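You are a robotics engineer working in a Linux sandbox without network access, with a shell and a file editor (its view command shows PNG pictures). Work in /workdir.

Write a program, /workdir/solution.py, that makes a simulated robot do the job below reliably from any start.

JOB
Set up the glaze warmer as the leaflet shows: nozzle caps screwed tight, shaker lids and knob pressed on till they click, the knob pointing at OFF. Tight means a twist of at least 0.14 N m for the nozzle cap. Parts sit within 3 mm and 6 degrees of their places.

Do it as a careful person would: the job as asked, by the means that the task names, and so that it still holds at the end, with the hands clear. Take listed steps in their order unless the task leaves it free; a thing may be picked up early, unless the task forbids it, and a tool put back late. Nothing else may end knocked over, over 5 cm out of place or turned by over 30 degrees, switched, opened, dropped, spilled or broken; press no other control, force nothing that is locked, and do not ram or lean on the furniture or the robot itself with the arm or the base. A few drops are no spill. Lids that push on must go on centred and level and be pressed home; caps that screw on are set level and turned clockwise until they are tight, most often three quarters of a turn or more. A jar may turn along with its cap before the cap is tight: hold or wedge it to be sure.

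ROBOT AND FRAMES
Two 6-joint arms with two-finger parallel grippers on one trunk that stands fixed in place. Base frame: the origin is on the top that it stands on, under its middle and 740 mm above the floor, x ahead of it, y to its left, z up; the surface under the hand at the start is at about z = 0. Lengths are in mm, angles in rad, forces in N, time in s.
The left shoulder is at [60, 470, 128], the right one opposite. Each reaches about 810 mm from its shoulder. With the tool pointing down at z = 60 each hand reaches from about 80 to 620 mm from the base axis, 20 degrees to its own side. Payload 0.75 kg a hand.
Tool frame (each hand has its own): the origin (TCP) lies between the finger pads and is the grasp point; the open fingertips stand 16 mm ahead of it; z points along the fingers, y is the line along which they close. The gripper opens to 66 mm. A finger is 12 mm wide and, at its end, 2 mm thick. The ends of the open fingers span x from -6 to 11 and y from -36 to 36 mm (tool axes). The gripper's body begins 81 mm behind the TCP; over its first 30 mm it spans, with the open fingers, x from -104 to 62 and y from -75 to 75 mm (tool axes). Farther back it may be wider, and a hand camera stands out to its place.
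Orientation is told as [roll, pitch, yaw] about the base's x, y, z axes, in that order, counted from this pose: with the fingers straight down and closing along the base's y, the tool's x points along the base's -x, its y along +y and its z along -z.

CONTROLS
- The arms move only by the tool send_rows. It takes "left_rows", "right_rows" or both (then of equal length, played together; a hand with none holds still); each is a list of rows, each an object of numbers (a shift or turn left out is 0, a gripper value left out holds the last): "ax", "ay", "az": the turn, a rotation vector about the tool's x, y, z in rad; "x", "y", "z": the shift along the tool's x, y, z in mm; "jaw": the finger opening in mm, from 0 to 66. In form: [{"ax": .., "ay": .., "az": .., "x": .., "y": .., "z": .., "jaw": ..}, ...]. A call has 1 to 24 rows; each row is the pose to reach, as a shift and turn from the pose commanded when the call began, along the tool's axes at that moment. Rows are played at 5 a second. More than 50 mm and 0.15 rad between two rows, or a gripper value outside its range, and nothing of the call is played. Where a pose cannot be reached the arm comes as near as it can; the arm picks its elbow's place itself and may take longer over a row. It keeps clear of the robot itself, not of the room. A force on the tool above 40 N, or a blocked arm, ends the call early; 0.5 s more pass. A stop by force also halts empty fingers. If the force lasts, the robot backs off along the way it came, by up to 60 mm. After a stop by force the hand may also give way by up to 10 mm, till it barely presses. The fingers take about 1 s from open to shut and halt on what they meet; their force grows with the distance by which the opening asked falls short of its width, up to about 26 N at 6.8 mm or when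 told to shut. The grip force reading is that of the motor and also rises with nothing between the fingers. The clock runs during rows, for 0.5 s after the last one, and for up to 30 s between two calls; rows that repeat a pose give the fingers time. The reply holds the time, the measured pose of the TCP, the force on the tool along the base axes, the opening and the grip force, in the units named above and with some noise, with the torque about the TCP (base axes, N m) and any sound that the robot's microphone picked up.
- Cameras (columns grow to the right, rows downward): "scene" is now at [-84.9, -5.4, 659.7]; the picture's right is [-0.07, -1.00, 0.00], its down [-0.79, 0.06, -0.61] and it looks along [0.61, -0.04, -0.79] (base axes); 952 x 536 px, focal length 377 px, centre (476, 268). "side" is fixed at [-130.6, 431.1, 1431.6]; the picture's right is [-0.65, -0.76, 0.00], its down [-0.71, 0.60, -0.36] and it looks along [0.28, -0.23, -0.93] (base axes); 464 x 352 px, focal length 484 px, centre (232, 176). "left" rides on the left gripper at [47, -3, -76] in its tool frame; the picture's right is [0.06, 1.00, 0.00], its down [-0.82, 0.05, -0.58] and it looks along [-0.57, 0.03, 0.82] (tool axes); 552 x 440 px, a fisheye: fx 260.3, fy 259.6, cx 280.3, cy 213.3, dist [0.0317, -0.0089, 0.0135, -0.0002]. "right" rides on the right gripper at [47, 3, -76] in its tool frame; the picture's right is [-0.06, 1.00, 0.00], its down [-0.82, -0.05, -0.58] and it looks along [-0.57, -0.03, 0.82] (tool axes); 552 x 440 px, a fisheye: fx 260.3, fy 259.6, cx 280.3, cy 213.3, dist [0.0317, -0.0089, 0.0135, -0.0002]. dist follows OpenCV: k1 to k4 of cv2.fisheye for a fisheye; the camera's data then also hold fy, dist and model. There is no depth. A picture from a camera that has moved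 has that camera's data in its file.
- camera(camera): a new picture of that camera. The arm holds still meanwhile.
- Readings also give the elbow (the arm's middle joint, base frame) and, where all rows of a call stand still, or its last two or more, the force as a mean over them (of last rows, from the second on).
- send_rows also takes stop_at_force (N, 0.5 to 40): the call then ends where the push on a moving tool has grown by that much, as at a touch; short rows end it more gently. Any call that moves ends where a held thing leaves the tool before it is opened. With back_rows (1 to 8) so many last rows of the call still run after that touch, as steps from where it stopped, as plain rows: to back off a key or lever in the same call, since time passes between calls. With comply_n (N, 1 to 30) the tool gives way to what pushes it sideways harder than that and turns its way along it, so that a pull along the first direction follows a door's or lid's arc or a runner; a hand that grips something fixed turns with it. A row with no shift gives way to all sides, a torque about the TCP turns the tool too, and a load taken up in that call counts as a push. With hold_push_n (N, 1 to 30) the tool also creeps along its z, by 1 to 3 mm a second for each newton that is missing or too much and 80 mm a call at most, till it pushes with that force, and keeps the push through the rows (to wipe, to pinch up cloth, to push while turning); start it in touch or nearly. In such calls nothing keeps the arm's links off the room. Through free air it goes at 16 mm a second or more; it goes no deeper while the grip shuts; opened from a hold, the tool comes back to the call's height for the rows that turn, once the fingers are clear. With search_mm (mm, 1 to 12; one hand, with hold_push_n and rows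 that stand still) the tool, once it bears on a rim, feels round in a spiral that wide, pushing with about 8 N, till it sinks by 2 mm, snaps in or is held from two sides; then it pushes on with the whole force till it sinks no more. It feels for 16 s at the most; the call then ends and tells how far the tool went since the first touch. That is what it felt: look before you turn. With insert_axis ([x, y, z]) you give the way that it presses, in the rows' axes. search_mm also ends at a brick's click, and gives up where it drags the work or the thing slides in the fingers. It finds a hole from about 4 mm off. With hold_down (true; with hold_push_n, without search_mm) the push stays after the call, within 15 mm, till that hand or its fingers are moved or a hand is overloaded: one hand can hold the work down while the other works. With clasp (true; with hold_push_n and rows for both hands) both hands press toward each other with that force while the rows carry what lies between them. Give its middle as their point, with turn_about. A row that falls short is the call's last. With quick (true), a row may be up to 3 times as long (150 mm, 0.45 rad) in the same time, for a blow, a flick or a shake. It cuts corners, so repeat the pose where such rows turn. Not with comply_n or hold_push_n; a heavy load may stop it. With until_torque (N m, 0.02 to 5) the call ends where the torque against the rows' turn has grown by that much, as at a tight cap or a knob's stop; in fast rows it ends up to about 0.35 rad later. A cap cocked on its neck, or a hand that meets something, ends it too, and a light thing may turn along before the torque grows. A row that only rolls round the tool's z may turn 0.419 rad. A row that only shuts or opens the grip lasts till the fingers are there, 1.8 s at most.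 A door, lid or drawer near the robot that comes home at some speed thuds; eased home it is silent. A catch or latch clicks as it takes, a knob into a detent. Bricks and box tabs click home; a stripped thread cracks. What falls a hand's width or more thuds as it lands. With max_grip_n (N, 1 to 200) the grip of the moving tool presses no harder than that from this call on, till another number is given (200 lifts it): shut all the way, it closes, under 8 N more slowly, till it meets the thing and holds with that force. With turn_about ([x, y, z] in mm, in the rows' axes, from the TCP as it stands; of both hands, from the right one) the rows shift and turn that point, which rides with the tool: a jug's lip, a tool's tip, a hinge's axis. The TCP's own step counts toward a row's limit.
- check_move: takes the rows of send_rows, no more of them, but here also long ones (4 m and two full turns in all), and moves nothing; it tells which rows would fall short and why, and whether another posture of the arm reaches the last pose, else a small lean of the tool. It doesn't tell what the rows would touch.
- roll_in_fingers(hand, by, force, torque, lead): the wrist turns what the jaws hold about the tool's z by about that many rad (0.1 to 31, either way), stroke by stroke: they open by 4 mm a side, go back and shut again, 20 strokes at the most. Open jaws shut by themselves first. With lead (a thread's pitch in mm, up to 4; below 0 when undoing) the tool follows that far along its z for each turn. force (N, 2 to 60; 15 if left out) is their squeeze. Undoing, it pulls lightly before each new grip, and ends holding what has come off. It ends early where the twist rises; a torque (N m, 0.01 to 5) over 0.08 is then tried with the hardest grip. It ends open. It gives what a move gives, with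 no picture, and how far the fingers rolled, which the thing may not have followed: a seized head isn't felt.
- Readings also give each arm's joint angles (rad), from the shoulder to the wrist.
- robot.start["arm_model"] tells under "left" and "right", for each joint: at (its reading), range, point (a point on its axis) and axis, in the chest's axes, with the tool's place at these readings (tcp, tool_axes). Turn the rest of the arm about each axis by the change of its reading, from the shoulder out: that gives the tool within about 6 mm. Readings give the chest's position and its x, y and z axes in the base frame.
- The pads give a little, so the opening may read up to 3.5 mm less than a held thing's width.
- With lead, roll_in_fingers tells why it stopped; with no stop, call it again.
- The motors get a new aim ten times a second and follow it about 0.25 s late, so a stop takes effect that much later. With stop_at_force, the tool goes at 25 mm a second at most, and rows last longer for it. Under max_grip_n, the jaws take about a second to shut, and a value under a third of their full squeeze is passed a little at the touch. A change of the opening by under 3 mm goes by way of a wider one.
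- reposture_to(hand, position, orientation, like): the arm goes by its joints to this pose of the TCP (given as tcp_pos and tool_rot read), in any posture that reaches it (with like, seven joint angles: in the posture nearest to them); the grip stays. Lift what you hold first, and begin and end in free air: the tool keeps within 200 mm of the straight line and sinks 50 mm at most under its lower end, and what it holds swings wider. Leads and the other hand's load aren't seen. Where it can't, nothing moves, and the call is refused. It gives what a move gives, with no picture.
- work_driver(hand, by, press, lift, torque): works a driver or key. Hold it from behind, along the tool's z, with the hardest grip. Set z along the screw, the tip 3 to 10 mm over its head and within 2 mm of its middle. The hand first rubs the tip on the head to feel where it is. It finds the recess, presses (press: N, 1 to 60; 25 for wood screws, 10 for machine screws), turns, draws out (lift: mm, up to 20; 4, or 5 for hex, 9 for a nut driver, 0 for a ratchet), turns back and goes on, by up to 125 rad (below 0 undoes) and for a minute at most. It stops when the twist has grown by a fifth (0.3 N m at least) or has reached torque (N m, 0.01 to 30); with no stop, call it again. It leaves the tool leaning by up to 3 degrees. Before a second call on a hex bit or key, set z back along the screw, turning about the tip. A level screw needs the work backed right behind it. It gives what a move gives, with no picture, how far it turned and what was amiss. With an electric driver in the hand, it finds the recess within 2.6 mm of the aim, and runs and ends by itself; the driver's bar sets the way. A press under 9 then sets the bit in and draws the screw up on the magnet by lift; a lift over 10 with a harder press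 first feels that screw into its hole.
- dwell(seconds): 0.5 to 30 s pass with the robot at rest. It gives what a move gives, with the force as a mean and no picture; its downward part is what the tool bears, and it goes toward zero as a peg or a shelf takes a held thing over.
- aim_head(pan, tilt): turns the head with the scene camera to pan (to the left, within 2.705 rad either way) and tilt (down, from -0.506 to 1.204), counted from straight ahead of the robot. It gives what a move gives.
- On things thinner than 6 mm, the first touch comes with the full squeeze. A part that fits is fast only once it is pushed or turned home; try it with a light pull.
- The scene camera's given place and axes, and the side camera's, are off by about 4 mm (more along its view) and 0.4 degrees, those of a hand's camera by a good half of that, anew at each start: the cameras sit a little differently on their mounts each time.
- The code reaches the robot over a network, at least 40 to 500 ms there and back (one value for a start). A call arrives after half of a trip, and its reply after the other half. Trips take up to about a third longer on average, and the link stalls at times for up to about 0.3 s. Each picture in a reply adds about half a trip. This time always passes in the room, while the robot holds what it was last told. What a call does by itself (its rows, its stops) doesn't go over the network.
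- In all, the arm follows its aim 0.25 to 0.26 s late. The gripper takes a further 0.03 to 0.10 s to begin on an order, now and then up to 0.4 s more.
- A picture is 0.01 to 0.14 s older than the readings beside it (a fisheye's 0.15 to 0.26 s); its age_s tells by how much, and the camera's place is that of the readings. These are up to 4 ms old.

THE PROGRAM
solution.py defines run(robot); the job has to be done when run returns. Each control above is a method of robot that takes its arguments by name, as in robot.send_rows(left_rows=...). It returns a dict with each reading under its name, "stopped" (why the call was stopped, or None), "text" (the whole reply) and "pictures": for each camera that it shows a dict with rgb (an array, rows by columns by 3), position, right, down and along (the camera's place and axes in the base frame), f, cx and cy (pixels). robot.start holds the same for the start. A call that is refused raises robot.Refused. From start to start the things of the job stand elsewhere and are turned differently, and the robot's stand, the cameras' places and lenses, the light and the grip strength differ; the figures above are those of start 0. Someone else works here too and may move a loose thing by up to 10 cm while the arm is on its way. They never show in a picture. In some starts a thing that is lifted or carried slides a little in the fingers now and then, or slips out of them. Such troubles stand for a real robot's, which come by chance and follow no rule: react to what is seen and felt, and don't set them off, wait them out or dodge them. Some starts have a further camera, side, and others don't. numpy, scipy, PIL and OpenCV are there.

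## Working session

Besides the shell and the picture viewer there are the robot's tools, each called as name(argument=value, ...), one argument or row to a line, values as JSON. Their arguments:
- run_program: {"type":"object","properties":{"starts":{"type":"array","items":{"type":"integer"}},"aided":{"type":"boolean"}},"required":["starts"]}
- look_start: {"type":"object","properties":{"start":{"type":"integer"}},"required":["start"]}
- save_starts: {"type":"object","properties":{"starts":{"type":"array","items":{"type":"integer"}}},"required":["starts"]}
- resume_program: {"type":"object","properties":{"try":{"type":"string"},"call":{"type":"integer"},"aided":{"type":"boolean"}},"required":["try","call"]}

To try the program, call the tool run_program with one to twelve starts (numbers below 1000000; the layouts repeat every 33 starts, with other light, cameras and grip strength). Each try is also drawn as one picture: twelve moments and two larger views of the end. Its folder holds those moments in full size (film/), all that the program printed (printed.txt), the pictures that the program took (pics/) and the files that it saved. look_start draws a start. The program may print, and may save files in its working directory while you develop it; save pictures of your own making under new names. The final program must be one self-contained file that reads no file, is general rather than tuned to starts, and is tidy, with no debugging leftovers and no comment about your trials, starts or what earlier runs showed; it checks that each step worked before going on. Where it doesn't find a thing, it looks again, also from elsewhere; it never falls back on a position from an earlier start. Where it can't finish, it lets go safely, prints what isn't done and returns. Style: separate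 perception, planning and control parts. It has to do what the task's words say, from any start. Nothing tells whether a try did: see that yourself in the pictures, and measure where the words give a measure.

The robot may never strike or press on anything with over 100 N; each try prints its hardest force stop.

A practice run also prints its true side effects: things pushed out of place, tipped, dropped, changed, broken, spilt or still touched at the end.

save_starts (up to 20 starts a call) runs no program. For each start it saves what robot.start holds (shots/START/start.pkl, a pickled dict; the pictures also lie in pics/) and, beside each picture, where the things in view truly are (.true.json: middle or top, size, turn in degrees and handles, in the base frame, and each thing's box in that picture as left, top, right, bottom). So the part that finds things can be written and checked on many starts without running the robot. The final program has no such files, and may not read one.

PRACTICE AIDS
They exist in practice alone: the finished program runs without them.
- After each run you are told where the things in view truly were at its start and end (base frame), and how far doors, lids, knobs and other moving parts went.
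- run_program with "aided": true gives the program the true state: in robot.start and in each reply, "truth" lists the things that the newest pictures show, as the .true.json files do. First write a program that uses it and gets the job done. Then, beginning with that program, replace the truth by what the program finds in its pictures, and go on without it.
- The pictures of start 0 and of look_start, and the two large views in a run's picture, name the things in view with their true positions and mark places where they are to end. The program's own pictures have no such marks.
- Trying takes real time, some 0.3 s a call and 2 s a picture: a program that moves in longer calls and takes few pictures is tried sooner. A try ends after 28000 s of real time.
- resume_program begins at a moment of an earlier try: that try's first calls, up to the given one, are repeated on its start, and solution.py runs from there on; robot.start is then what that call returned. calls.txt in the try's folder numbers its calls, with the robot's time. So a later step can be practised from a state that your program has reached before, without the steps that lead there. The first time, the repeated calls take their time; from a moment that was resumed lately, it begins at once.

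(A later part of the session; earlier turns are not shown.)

```bash
cd /workdir && wc -l src/*.py dev/*.py && cat src/a_geometry.py src/b_colours.py
```

```text
   289 src/a_geometry.py
    54 src/b_colours.py
   205 src/b_models.py
   234 src/c_picture.py
   183 src/d_world.py
   345 src/e_search.py
   176 src/f_eyes.py
   261 src/g_plan.py
   142 src/h_control.py
   222 src/i_job.py
    53 dev/ba1.py
    68 dev/ba2.py
    13 dev/ba3.py
    43 dev/boxcam.py
    43 dev/colours.py
    43 dev/det.py
     6 dev/ed.py
    27 dev/exp.py
    34 dev/fing.py
    21 dev/gmm.py
    41 dev/hook.py
    22 dev/lib.py
     7 dev/make.py
    12 dev/mont.py
    66 dev/pshapes.py
    18 dev/t.py
    15 dev/truth.py
  2643 total
"""Sets up the glaze warmer as its leaflet shows.

Lengths are in mm, angles in rad.  A pose is a 4 x 4 matrix.  A twist is a turn (rotation vector)
about a pose's own origin followed by a shift, both along the axes of the outer frame.

The file has five parts: geometry, models of the things, perception, planning and control, and
the job that ties them together.
"""
import functools
import itertools
from dataclasses import dataclass, field

import cv2
import numpy as np
from scipy.linalg import block_diag
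from scipy.optimize import least_squares
from scipy.spatial import ConvexHull
from scipy.spatial.distance import cdist
from scipy.spatial.transform import Rotation

# ======================================================================================
# Geometry
# ======================================================================================

X, Y, Z = np.eye(3)
DEG = np.pi / 180


def turn(vector):
    """The rotation matrix of a rotation vector, or a stack of them."""
    vector = np.asarray(vector, float)
    return cv2.Rodrigues(vector)[0] if vector.ndim == 1 else Rotation.from_rotvec(vector).as_matrix()


def turn_vector(matrix):
    """The rotation vector of a rotation matrix."""
    sine = np.array([matrix[2, 1] - matrix[1, 2], matrix[0, 2] - matrix[2, 0], matrix[1, 0] - matrix[0, 1]]) / 2
    if np.trace(matrix) > 2.9999:
        return sine
    return cv2.Rodrigues(np.ascontiguousarray(matrix))[0].ravel()


def about(axis, angles):
    """Rotation matrices about a coordinate axis (0, 1 or 2)."""
    u, v = (axis + 1) % 3, (axis + 2) % 3
    result = np.zeros(np.shape(angles) + (3, 3))
    result[..., axis, axis] = 1
    result[..., u, u] = result[..., v, v] = np.cos(angles)
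    result[..., v, u] = np.sin(angles)
    result[..., u, v] = -result[..., v, u]
    return result


def pose(rotation=np.eye(3), position=(0, 0, 0)):
    result = np.zeros(np.broadcast_shapes(np.shape(rotation)[:-2], np.shape(position)[:-1]) + (4, 4))
    result[..., :3, :3], result[..., :3, 3], result[..., 3, 3] = rotation, position, 1
    return result


def inverse(frame):
    return pose(frame[:3, :3].T, -frame[:3, :3].T @ frame[:3, 3])


def carry(frame, points):
    """Points given in a frame (or in each of a stack of frames), expressed in the outer frame."""
    turned = np.asarray(points) @ np.swapaxes(frame[..., :3, :3], -1, -2)
    return turned + (frame[..., :3, 3] if np.ndim(points) == 1 else frame[..., None, :3, 3])


def shifted(frame, shift):
    return pose(frame[..., :3, :3], frame[..., :3, 3] + shift)


def turned_about(frame, vector, point):
    rotation = turn(vector)
    return pose(rotation, point - rotation @ point) @ frame


def twisted(frame, twist):
    return pose(turn(twist[..., :3]) @ frame[..., :3, :3], frame[..., :3, 3] + twist[..., 3:])


def twist_between(start, end):
    return np.r_[turn_vector(end[:3, :3] @ start[:3, :3].T), end[:3, 3] - start[:3, 3]]


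def length(vectors):
    return np.sqrt(np.einsum("...i,...i->...", vectors, vectors))


def unit(vectors):
    vectors = np.asarray(vectors, float)
    return vectors / np.maximum(length(vectors), 1e-12)[..., None]


def cross(a, b):
    return np.stack([a[..., 1] * b[..., 2] - a[..., 2] * b[..., 1],
                     a[..., 2] * b[..., 0] - a[..., 0] * b[..., 2],
                     a[..., 0] * b[..., 1] - a[..., 1] * b[..., 0]], axis=-1)


def swing(start, end):
    """The shortest rotation vector that takes one direction to another."""
    axis = cross(start, end)
    return unit(axis) * np.arctan2(length(axis), start @ end)


def wrapped(angle, period=2 * np.pi):
    return (angle + period / 2) % period - period / 2


def tilt_of(frame):
    return float(np.arccos(np.clip(frame[2, 2], -1, 1)))


def heading(vector):
    return float(np.arctan2(vector[1], vector[0]))


def lever(arm):
    """Maps a twist about one point to the same motion as a twist about the point `arm` further on."""
    result = np.eye(6)
    result[3:, :3] = cross(np.eye(3), np.asarray(arm, float)).T
    return result


def spread(turns, shifts):
    """The covariance of a twist with these standard deviations."""
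    return np.diag(np.r_[np.broadcast_to(turns, 3), np.broadcast_to(shifts, 3)] ** 2.0)


def lattice(*axes):
    return np.stack(np.meshgrid(*axes, indexing="ij"), axis=-1).reshape(-1, len(axes)).astype(float)


class Solid:
    """A surface of flat convex faces, with sample points along its edges."""

    def __init__(self, faces, materials, pitch=3.0):
        faces = np.asarray(faces, float)
        normals = cross(faces[:, 2] - faces[:, 0], faces[:, 3] - faces[:, 1])
        real = length(normals) > 1e-6
        self.faces, self.normals = faces[real], unit(normals[real])
        self.materials = np.broadcast_to(materials, len(faces))[real]
        self.corners = np.unique(self.faces.reshape(-1, 3).round(3), axis=0)
        self.centre = (self.corners.min(0) + self.corners.max(0)) / 2
        self.radius = length(self.corners - self.centre).max()
        self._sample_edges(pitch)

    def _sample_edges(self, pitch):
        neighbours = {}
        for index, face in enumerate((self.faces.round(3) + 0.0).tolist()):
            for a, b in zip(face, face[1:] + face[:1]):
                if a != b:
                    neighbours.setdefault(tuple(sorted((tuple(a), tuple(b)))), []).append(index)
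        rows = []
        for (a, b), pair in neighbours.items():
            first, second = self.normals[pair[0]], self.normals[pair[-1]]
            drawn = len(pair) == 1 or first @ second < 0.6 or self.materials[pair[0]] != self.materials[pair[-1]]
            if drawn or first @ second < 0.9999:
                span = np.subtract(b, a)
                count = int(np.ceil(length(span) / pitch))
                rows += [[*(a + span * (k + 0.5) / count), *(span / count), *first, *second, drawn]
                         for k in range(count)]
        rows = np.array(rows)
        self.points, self.spans = rows[:, 0:3], rows[:, 3:6]
        self.sides, self.drawn = rows[:, 6:12].reshape(-1, 2, 3), rows[:, 12] > 0

    def outline(self, eye):
        """Middles and spans of the edge pieces that show as lines from `eye`, hidden or not."""
        facing = np.einsum("nij,nj->ni", self.sides, eye - self.points) > 0
        shown = (facing[:, 0] != facing[:, 1]) | (facing[:, 0] & self.drawn)
        return self.points[shown], self.spans[shown]

    def cast(self, eye, rays, depth, material):
        """Lowers `depth` and sets `material` for the unit rays from `eye` that meet this solid first."""
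        middle = self.centre - eye
        reach = middle @ middle - self.radius ** 2
        near = np.flatnonzero(rays @ middle > np.sqrt(reach)) if reach > 0 else np.arange(len(rays))
        if not len(near):
            return
        height = np.einsum("ij,ij->i", self.faces[:, 0] - eye, self.normals)
        front = np.flatnonzero(height < -1e-6)
        faces = self.faces[front] - eye
        walls = unit(cross(faces, np.roll(faces, -1, axis=1))).astype(np.float32)
        bundle = rays[near].astype(np.float32)
        inside = bundle @ walls[:, 0].T <= 1e-6
        for side in (1, 2, 3):
            inside &= bundle @ walls[:, side].T <= 1e-6
        ray, face = np.divmod(np.flatnonzero(inside), max(len(front), 1))
        ray, face = near[ray], front[face]
        distance = height[face] / np.minimum(np.einsum("ij,ij->i", rays[ray], self.normals[face]), -1e-9)
        order = np.argsort(-distance)
        order = order[distance[order] < depth[ray[order]]]
        depth[ray[order]] = distance[order]
        material[ray[order]] = self.materials[face[order]]


def lathe(profile, at=(0, 0, 0), steps=7, pitch=3.0):
    """A solid round the z axis.  A profile row is (radius, z, material of the band that follows),
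    and may add the half lengths of straight sides along x and y, which make a rounded rectangle."""
    angles = (np.arange(4)[:, None] + np.linspace(0, 1, steps + 1)).ravel() * np.pi / 2
    circle = np.c_[np.cos(angles), np.sin(angles)]
    quadrant = np.repeat([[1, 1], [-1, 1], [-1, -1], [1, -1]], steps + 1, axis=0)
    rings = np.array([np.c_[row[0] * circle + quadrant * (row[3:] or (0, 0)), np.full(len(angles), row[1])]
                      for row in profile]) + at
    ahead = np.roll(rings, -1, axis=1)
    faces = np.stack([rings[:-1], ahead[:-1], ahead[1:], rings[1:]], axis=2)
    return Solid(faces.reshape(-1, 4, 3), np.repeat([row[2] for row in profile[:-1]], len(angles)), pitch)


def blocks(boxes, material, pitch=3.0):
    """A solid made by adding (1) and cutting (0) boxes in turn: (fill, x0, x1, y0, y1, z0, z1)."""
    boxes = np.array(boxes, float).round(3)
    cuts = [np.unique(boxes[:, 1 + 2 * axis:3 + 2 * axis]) for axis in range(3)]
    full = np.zeros([len(c) + 1 for c in cuts], int)
    for box in boxes:
        full[tuple(slice(*(np.searchsorted(c, box[1 + 2 * k:3 + 2 * k]) + 1)) for k, c in enumerate(cuts))] = box[0]
    faces = []
    for axis in range(3):
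        u, v = (axis + 1) % 3, (axis + 2) % 3
        change = np.diff(full, axis=axis)
        for cell in np.argwhere(change):
            face = np.full((4, 3), cuts[axis][cell[axis]])
            face[:, u] = cuts[u][cell[u] - np.array([1, 0, 0, 1])]
            face[:, v] = cuts[v][cell[v] - np.array([1, 1, 0, 0])]
            faces.append(face if change[tuple(cell)] < 0 else face[::-1])
    return Solid(faces, material, pitch)


def hull(points, material, pitch=3.0):
    """The convex solid round some points."""
    shell = ConvexHull(points)
    faces = shell.points[shell.simplices[:, [0, 1, 2, 2]]]
    inward = np.einsum("ij,ij->i", cross(faces[:, 1] - faces[:, 0], faces[:, 2] - faces[:, 0]),
                       shell.equations[:, :3]) < 0
    faces[inward] = faces[inward, ::-1]
    return Solid(faces, material, pitch)


def patch(x0, x1, y0, y1, z, material, pitch=3.0):
    """A painted rectangle that faces up."""
    return Solid([[(x0, y0, z), (x1, y0, z), (x1, y1, z), (x0, y1, z)]], material, pitch)


def farthest_apart(points, count):
    chosen, distance = [0], np.inf
    for _ in range(min(count, len(points)) - 1):
        distance = np.minimum(distance, length(points - points[chosen[-1]]))
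        chosen.append(distance.argmax())
    return points[chosen]


def footprint_distance(points, box):
    """Signed distance in x and y of points from a rounded box (x0, x1, y0, y1, z0, z1, corner radius)."""
    x = abs(points[..., 0] - (box[0] + box[1]) / 2) - ((box[1] - box[0]) / 2 - box[6])
    y = abs(points[..., 1] - (box[2] + box[3]) / 2) - ((box[3] - box[2]) / 2 - box[6])
    return np.sqrt(np.maximum(x, 0) ** 2 + np.maximum(y, 0) ** 2) + np.minimum(np.maximum(x, y), 0) - box[6]


def box_distance(points, box):
    """Signed distance of points from a rounded box."""
    side = footprint_distance(points, box)
    level = abs(points[..., 2] - (box[4] + box[5]) / 2) - (box[5] - box[4]) / 2
    return np.sqrt(np.maximum(side, 0) ** 2 + np.maximum(level, 0) ** 2) + np.minimum(np.maximum(side, level), 0)


@dataclass(eq=False)
class Body:
    """Solids at a pose that is known up to the covariance `doubt` of a twist."""
    solids: list
    pose: np.ndarray
    doubt: np.ndarray = field(default_factory=lambda: spread(1e-4, 1e-2))

    def outline(self, eye):
        local = carry(inverse(self.pose), eye)
        points, spans = zip(*(solid.outline(local) for solid in self.solids))
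        return carry(self.pose, np.vstack(points)), np.vstack(spans) @ self.pose[:3, :3].T


def cast(bodies, eye, rays):
    """How far unit rays from `eye` get, and which material they meet (-1 for none)."""
    depth, material = np.full(len(rays), np.inf), np.full(len(rays), -1)
    for body in bodies:
        local_eye, local_rays = carry(inverse(body.pose), eye), rays @ body.pose[:3, :3]
        for solid in body.solids:
            solid.cast(local_eye, local_rays, depth, material)
    return depth, material



# ======================================================================================
# Models: colours, parts, warmer and robot
# ======================================================================================

TABLE, WOOD, CREAM, WHITE, STEEL, BLACK, BROWN, PINK, GREEN, RED, YELLOW, BLUE, PAN, UNKNOWN = range(14)
GROUND_TONES = np.array([(5.05, -0.125, 0.13), (4.92, 0.22, 0.345)])

# Each material is a mix of tones: material, share, three means and three deviations (see tones_of).
COLOURS = [
    (TABLE, 0.87, 5.10, -0.118, 0.124, 0.12, 0.014, 0.014),
    (TABLE, 0.13, 4.79, -0.126, 0.143, 0.17, 0.020, 0.017),
    (WOOD, 0.52, 5.00, 0.205, 0.334, 0.15, 0.017, 0.032),
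    (WOOD, 0.35, 4.87, 0.234, 0.371, 0.15, 0.019, 0.027),
    (WOOD, 0.13, 4.59, 0.237, 0.349, 0.21, 0.020, 0.031),
    (CREAM, 0.45, 5.29, 0.035, 0.108, 0.19, 0.015, 0.025),
    (CREAM, 0.38, 4.93, 0.054, 0.164, 0.21, 0.016, 0.026),
    (CREAM, 0.17, 4.78, 0.116, 0.226, 0.16, 0.021, 0.021),
    (WHITE, 0.45, 5.38, 0.019, 0.057, 0.12, 0.016, 0.021),
    (WHITE, 0.38, 5.13, 0.034, 0.092, 0.16, 0.018, 0.021),
    (WHITE, 0.17, 4.84, 0.069, 0.154, 0.17, 0.043, 0.032),
    (STEEL, 0.48, 5.00, 0.010, 0.048, 0.19, 0.012, 0.021),
    (STEEL, 0.26, 5.44, 0.004, 0.007, 0.15, 0.013, 0.021),
    (STEEL, 0.12, 4.89, 0.036, 0.086, 0.18, 0.021, 0.023),
    (STEEL, 0.09, 4.61, 0.215, 0.328, 0.17, 0.025, 0.042),
    (STEEL, 0.05, 4.77, 0.120, 0.174, 0.17, 0.030, 0.040),
    (STEEL, 0.10, 4.80, -0.030, 0.090, 0.22, 0.030, 0.030),
    (BLACK, 0.54, 4.03, -0.008, 0.006, 0.21, 0.017, 0.028),
    (BLACK, 0.40, 4.63, 0.004, 0.002, 0.37, 0.014, 0.018),
    (BLACK, 0.07, 3.90, 0.080, 0.129, 0.38, 0.036, 0.064),
    (BROWN, 0.53, 3.86, 0.379, 0.448, 0.19, 0.034, 0.032),
    (BROWN, 0.26, 4.09, 0.182, 0.201, 0.22, 0.087, 0.053),
    (BROWN, 0.21, 4.18, 0.300, 0.412, 0.25, 0.025, 0.037),
    (PINK, 0.46, 4.89, 0.540, -0.096, 0.14, 0.070, 0.027),
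    (PINK, 0.28, 4.77, 0.345, 0.039, 0.24, 0.110, 0.053),
    (PINK, 0.26, 4.67, 0.592, 0.004, 0.15, 0.039, 0.052),
    (GREEN, 0.46, 4.62, -0.264, 0.438, 0.17, 0.049, 0.096),
    (GREEN, 0.37, 4.53, -0.388, 0.685, 0.16, 0.027, 0.084),
    (GREEN, 0.16, 4.45, -0.216, 0.785, 0.14, 0.084, 0.083),
    (RED, 0.39, 4.24, 0.736, 0.139, 0.18, 0.142, 0.029),
    (RED, 0.33, 4.17, 0.656, 0.351, 0.17, 0.093, 0.035),
    (RED, 0.28, 4.67, 0.677, 0.072, 0.16, 0.086, 0.019),
    (YELLOW, 0.51, 4.80, 0.167, 0.797, 0.18, 0.024, 0.129),
    (YELLOW, 0.49, 4.39, 0.228, 0.858, 0.17, 0.038, 0.138),
    (BLUE, 0.36, 4.56, -0.331, -0.248, 0.33, 0.039, 0.025),
    (BLUE, 0.35, 4.54, -0.442, -0.300, 0.22, 0.043, 0.023),
    (BLUE, 0.28, 4.33, -0.223, -0.146, 0.26, 0.062, 0.058),
    (PAN, 0.45, 4.49, 0.023, 0.056, 0.24, 0.023, 0.025),
    (PAN, 0.23, 4.60, -0.006, 0.118, 0.15, 0.068, 0.030),
    (PAN, 0.13, 4.41, 0.212, 0.313, 0.19, 0.020, 0.035),
    (PAN, 0.12, 4.47, 0.136, 0.206, 0.17, 0.031, 0.036),
    (PAN, 0.08, 5.20, 0.009, 0.010, 0.36, 0.013, 0.026),
]
```

```bash
cd /workdir && cat src/b_models.py
```

```text
DOWN = np.diag([-1.0, 1.0, -1.0])
PINCH = np.array([3.7, 0.0, 11.0])
FULL_GAP = 66.0
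FISHEYE_CIRCLE = 280
GRIPPER_ROW = 405
EDGE_SLOPE = 0.05


@dataclass(eq=False)
class Grip:
    """A way to hold a part: the tool's pose in the part's frame, the width held, and a penalty."""
    pose: np.ndarray
    width: float
    cost: float


def grips(point, width, headings, tilts, cost=0.0):
    """Grips that pinch a part at `point`, from above and leaning to either side (degrees)."""
    rotations = [turn(Z * angle * DEG) @ turn(Y * tilt * DEG) @ DOWN
                 for angle in headings for tilt in sorted({*tilts, *np.negative(tilts)})]
    return [Grip(pose(rotation, point - rotation @ PINCH), width, cost) for rotation in rotations]


@dataclass(eq=False)
class Kind:
    """A sort of thing.  Its frame has the origin under its middle and z up as it is mounted."""
    name: str
    solids: list
    colour: int
    bounds: list                    # rounded boxes that enclose it: x0, x1, y0, y1, z0, z1, corner radius
    folds: int = 1                  # how many turns about z leave it as it is; ROUND for all
    rests: tuple = ((0, 0),)        # how it can lie on a level top: tilt and spin in degrees
    grips: list = field(default_factory=list)
    squat: bool = False             # whether it falls back onto its foot when let go at a slant

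    def __post_init__(self):
        self.bounds = np.array(self.bounds, float)
        self.rests = [turn(Y * tilt * DEG) @ turn(Z * spin * DEG) for tilt, spin in self.rests]
        self.spins = np.array([pose(turn(Z * 2 * np.pi * k / self.folds)) for k in range(self.folds)])
        corners = np.vstack([solid.corners for solid in self.solids])
        self.centre = (corners.min(0) + corners.max(0)) / 2
        self.radius = length(corners - self.centre).max()
        self.shell = corners[ConvexHull(corners).vertices]
        edges = np.vstack([solid.points for solid in self.solids])
        self.outside = np.r_[farthest_apart(self.shell, 32), farthest_apart(edges, 72)]


ROUND = 24
LEANS = (0, 15, 30, 45, 60, 75, 90)

INSERT = Kind(
    "water insert",
    [blocks([(1, -111, 111, -37, 37, 0, 62), (1, -17, 17, -37, 37, 0, 85.5),
             (0, -109, 109, -35, 35, 55, 85.5), (0, -105, 105, -35, 35, 3, 85.5)], PAN, 4.1)],
    PAN, [(-112, 112, -38, 38, 0, 63, 0), (-17, 17, 34, 38, 0, 86, 0), (-17, 17, -38, -34, 0, 86, 0)], folds=2,
    grips=grips((0, 36.5, 72), 3, (0, 180), (0, 12, 24)))

PLATE = Kind(
    "well plate",
    [blocks([(1, -107.5, 107.5, -33.5, 33.5, 0, 3), (0, 86, 92, -3, 3, 0, 3)]
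            + [(0, x - 21.7, x + 21.7, -21.7, 21.7, 0, 3) for x in (-75, -15, 45)]
            + [(1, x - 2.5, x + 2.5, -18, 18, 0, 21.5) for x in (-45, 15)], BLACK, 4.1)],
    BLACK, [(-108, 108, -34, 34, 0, 4, 0), (-48, -42, -18, 18, 0, 22, 0), (12, 18, -18, 18, 0, 22, 0)],
    grips=grips((15, 0, 12), 5, (90, 270), (0, 12, 24)))


def bottle(name, colour):
    profile = [(0, 0, colour), (9, 0, colour, 12, 12), (9, 82.2, WHITE, 12, 12), (9, 93, WHITE, 12, 12),
               (16.2, 103.7, WHITE), (12.2, 105, WHITE), (12.2, 117, WHITE), (9.1, 117, colour), (0, 116, colour)]
    return Kind(f"{name} bottle", [lathe(profile, steps=5)], colour,
                [(-21, 21, -21, 21, 0, 102, 9), (-13, 13, -13, 13, 0, 118, 13)], folds=4, rests=((0, 0), (90, 0)),
                grips=grips((0, 0, 84), 42, (0,), LEANS[:3]) + grips((0, 0, 66), 42, (0,), LEANS[2:]))


def shaker(name, colour):
    profile = [(0, 0, colour), (19.9, 0, colour), (19.9, 43.2, WHITE), (19.9, 52.5, WHITE), (18.5, 54, WHITE),
               (18.5, 59.3, WHITE), (15.6, 59.3, colour), (0, 58.5, colour)]
    return Kind(f"{name} shaker", [lathe(profile)], colour, [(-20, 20, -20, 20, 0, 60, 20)], folds=ROUND,
                rests=((0, 0), (90, 0)), grips=grips((0, 0, 36), 40, (0,), LEANS))


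BOTTLES = [bottle("chocolate", BROWN), bottle("strawberry", PINK), bottle("pandan", GREEN)]
SHAKERS = [shaker("red", RED), shaker("yellow", YELLOW), shaker("blue", BLUE)]

CAP = Kind(
    "nozzle cap",
    [lathe([(r, z, WHITE) for r, z in
            ((0, 14), (13.5, 14), (13.5, 0), (16.2, 0), (16.2, 16), (5.6, 17), (2.2, 42), (0, 42))])],
    WHITE, [(-16.5, 16.5, -16.5, 16.5, 0, 17, 16.5), (-5, 5, -5, 5, 0, 42, 5)], folds=ROUND,
    rests=((0, 0), (90, 0), (117, 0)), grips=grips((0, 0, 9), 32.6, (0,), LEANS + (7,)), squat=True)

LID = Kind(
    "shaker lid",
    [lathe([(r, z, STEEL) for r, z in ((0, 0), (21.5, 0), (21.5, 13), (19, 14.5), (0, 16))])],
    STEEL, [(-21.5, 21.5, -21.5, 21.5, 0, 16, 21.5)], folds=ROUND,
    grips=grips((0, 0, 8.5), 43, (0,), LEANS[:4]), squat=True)

THERMOMETER = Kind(
    "thermometer",
    [lathe([(r, z, STEEL) for r, z in
            ((0, 0), (2.5, 4), (2.5, 42), (7, 42), (7, 65), (16.5, 65), (16.5, 77), (0, 77))], steps=6)],
    STEEL, [(-16.5, 16.5, -16.5, 16.5, 65, 77, 16.5), (-7, 7, -7, 7, 42, 65, 7), (-3, 3, -3, 3, 0, 42, 3)],
    folds=ROUND, rests=((77.5, 0),), grips=grips((0, 0, 70.5), 33, (0,), LEANS + (38,)))

KNOB = Kind(
    "heat knob",
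    [lathe([(0, 0, BLACK), (16, 0, BLACK), (16, 5, BLACK), (0, 5, BLACK)]),
     hull([(x, y, z) for x, y in ((-14.8, -6.2), (-14.8, 6.2), (8.3, -6.2), (8.3, 6.2), (18.4, 0))
           for z in (5, 20.8)], BLACK),
     patch(1.8, 16.2, -1.5, 1.5, 21, WHITE)],
    BLACK, [(-16, 16, -16, 16, 0, 6, 16), (-15, 19, -6.5, 6.5, 0, 21, 3)], rests=((0, 0), (121, 90), (121, -90)),
    grips=grips((0, 0, 13), 12.4, (0, 180), LEANS) + grips((0, 0, 5), 32, (0, 40, 140, 180, 220, 320), LEANS[2:], 2),
    squat=True)

BOARD_TOP, DECK_TOP, WARMER_TOP = 12.0, 42.0, 90.0

WARMER = Kind(
    "warmer",
    [blocks([(1, -89.8, 89.8, -134.7, 134.7, BOARD_TOP, DECK_TOP), (1, -5.7, 89.8, -134.7, 134.7, BOARD_TOP, WARMER_TOP),
             (0, 3.7, 80.3, -112.8, 112.8, 34, WARMER_TOP)], CREAM, 4),
     *[lathe([(24.5, DECK_TOP, colour), (24.5, 53.2, colour), (20.8, 53.2, colour), (20.8, DECK_TOP, colour)], (-53, y, 0))
       for y, colour in ((98, RED), (38, YELLOW), (-22, BLUE))],
     patch(-86, -10, -126.8, -57.1, DECK_TOP + 0.4, BLACK),
     lathe([(7.9, DECK_TOP, STEEL), (7.9, 45, STEEL), (2.5, 45, STEEL), (2.5, 55, STEEL), (0, 55, STEEL)], (-44, -92, 0), 4),
     lathe([(10, 0, WOOD, 144.6, 409.6), (10, BOARD_TOP, WOOD, 144.6, 409.6), (0, BOARD_TOP, WOOD)], (50, 0, 0), 3, 7.3),
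     lathe([(12, BOARD_TOP, WOOD), (12, 58, WOOD), (3.5, 58, BLACK), (0, 58, BLACK)], (170, -330, 0), 5)],
    CREAM, [(-105, 205, -420, 420, 0, BOARD_TOP, 10), (20, 70, 190, 380, 0, 20, 0), (-90, 90, -135, 135, 0, DECK_TOP, 0),
            (-6, 90, -135, 135, 0, WARMER_TOP, 0), (158, 182, -342, -318, 0, 58, 12), (-47, -41, -95, -89, 0, 55, 3),
            *[(-77.5, -28.5, y - 24.5, y + 24.5, 0, 53, 24.5) for y in (98, 38, -22)]])
GROUND_BOXES = 4

LEAFLET = Kind(
    "leaflet", [hull([(x, y, z) for y in (-211, 211) for x, z in ((0, 0), (0, 304), (2, 0), (2, 304))], UNKNOWN, 6.1)],
    UNKNOWN, [(0, 160, -212, 212, 0, 305, 0)])
LEAFLET_POSE = pose(turn(Y * 0.5), (219, 0, 0))

# The table top, the wall to the left of the warmer and the wall behind it, in the warmer's frame.
TABLE_TOP = patch(-700, 420, -1200, 625, 0, TABLE, 500)
ROOM_BOUNDS = np.array([(-2e3, 2e3, -2e3, 2e3, -500, 0, 0), (-2e3, 2e3, 625, 2e3, 0, 2e3, 0), (420, 2e3, -2e3, 2e3, 0, 2e3, 0)])

# The finger on the tool's +y side, with y counted from its pad, as two convex pieces.
FINGER = [np.array([(8.6, 0, 16.5), (-1.2, 0, 16.5), (8.6, 2.2, 16.5), (-1.2, 2.2, 16.5),
                    (-27.5, 7.3, -55), (-21, 23, -55), (19, 23.3, -34), (19, 5, -34)]),
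          np.array([(x, y, z) for y in (6, 24) for x, z in ((20, -36), (27, -47), (28, -57), (21, -82), (-17, -82), (-17, -55))])]
FINGER_SOLIDS = [hull(points, BLACK, 6) for points in FINGER]
# Pieces of a finger's silhouette in its hand's camera, each with the finger on its right.
FINGER_LINES = np.array([[(14.7, 14.8, -13.4), (9.4, 3.9, 12.6)], [(6.2, 0, 16.6), (1.2, 0, 16.6)],
                         [(-3.3, 0.6, 10.8), (-25, 6.6, -48.2)]])
# Boxes round the rest of the gripper in the tool's frame: rail, camera, bracket and motor.
GRIPPER_BOXES = [(-32, 32, -75, 75, -125, -81), (33, 62, -17, 17, -110, -66), (-104, -30, -30, 30, -150, -88),
                 (-40, 40, -42, 42, -215, -120)]
# Upright cylinders round the arms' feet and the head's mast: x, y, radius and height.
ROBOT_POSTS = [(60, 470, 110, 22), (60, -470, 110, 22), (60, 470, 75, 160), (60, -470, 75, 160),
               (-80, 470, 95, 75), (-80, -470, 95, 75), (0, 0, 52, 45), (-10, 0, 28, 140), (-40, 0, 30, 280)]


class Chain:
    """The kinematics of one arm: waist, shoulder, elbow, forearm roll, wrist pitch and wrist roll."""
    UPPER, CRANK, FORE, HAND = 305.85, 0.19595, 300.0, 199.74
    LOW = np.array([-2.9, -1.7, 0.26, -2.6, 0.25, -2.94])
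    HIGH = np.array([2.9, 1.2, 2.9, 2.6, 2.16, 2.94])

    def __init__(self, shoulder):
        self.shoulder = np.asarray(shoulder, float)
        self.sense = -np.sign(self.shoulder[1])

    def links(self, joints):
        """The tool's pose, the joints' axes, and a point on each axis."""
        waist, shoulder, elbow, roll, pitch, wrist = np.moveaxis(joints, -1, 0)
        base = about(2, self.sense * waist)
        forearm = base @ about(1, shoulder + elbow) @ about(2, self.sense * roll)
        tool = forearm @ about(1, pitch) @ about(2, self.sense * wrist)
        middle = self.shoulder + self.UPPER * (base @ about(1, shoulder + self.CRANK))[..., 2]
        end = middle + self.FORE * forearm[..., 2]
        axes = [self.sense * base[..., 2], base[..., 1], base[..., 1],
                self.sense * forearm[..., 2], forearm[..., 1], self.sense * tool[..., 2]]
        start = np.broadcast_to(self.shoulder, end.shape)
        return pose(tool, end + self.HAND * tool[..., 2]), np.stack(axes, -2), np.stack([start, start, middle, end, end, end], -2)

    def forward(self, joints):
        return self.links(joints)[0]

    def jacobian(self, joints, point=None):
        """The twist about `point` (or the tool's origin) per radian of each joint."""
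        tool, axes, places = self.links(joints)
        return np.c_[axes, cross(axes, (tool[:3, 3] if point is None else point) - places)].T

    def solve(self, tools):
        """Joint angles for tool poses.  Out of reach, the elbow's angle falls below its range."""
        reach = tools[..., :3, 3] - self.HAND * tools[..., :3, 2] - self.shoulder
        span = length(reach)
        waist = np.arctan2(reach[..., 1], reach[..., 0])
        bend = np.arccos(np.clip((span ** 2 - self.UPPER ** 2 - self.FORE ** 2) / (2 * self.UPPER * self.FORE), -1, 1))
        lean = np.arccos(reach[..., 2] / span) - np.arctan2(self.FORE * np.sin(bend), self.UPPER + self.FORE * np.cos(bend))
        rest = np.swapaxes(about(2, waist) @ about(1, lean + bend), -1, -2) @ tools[..., :3, :3]
        beyond = np.maximum(span - self.UPPER - self.FORE, 0) / 100
        return np.stack([self.sense * waist, lean - self.CRANK, bend + self.CRANK - beyond,
                         self.sense * np.arctan2(rest[..., 1, 2], rest[..., 0, 2]),
                         np.arccos(np.clip(rest[..., 2, 2], -1, 1)),
                         self.sense * np.arctan2(rest[..., 2, 1], -rest[..., 2, 0])], axis=-1)

    def slack(self, joints):
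        """How far the joints are from their nearest limit; negative beyond it."""
        return np.minimum(joints - self.LOW, self.HIGH - joints).min(-1)
```

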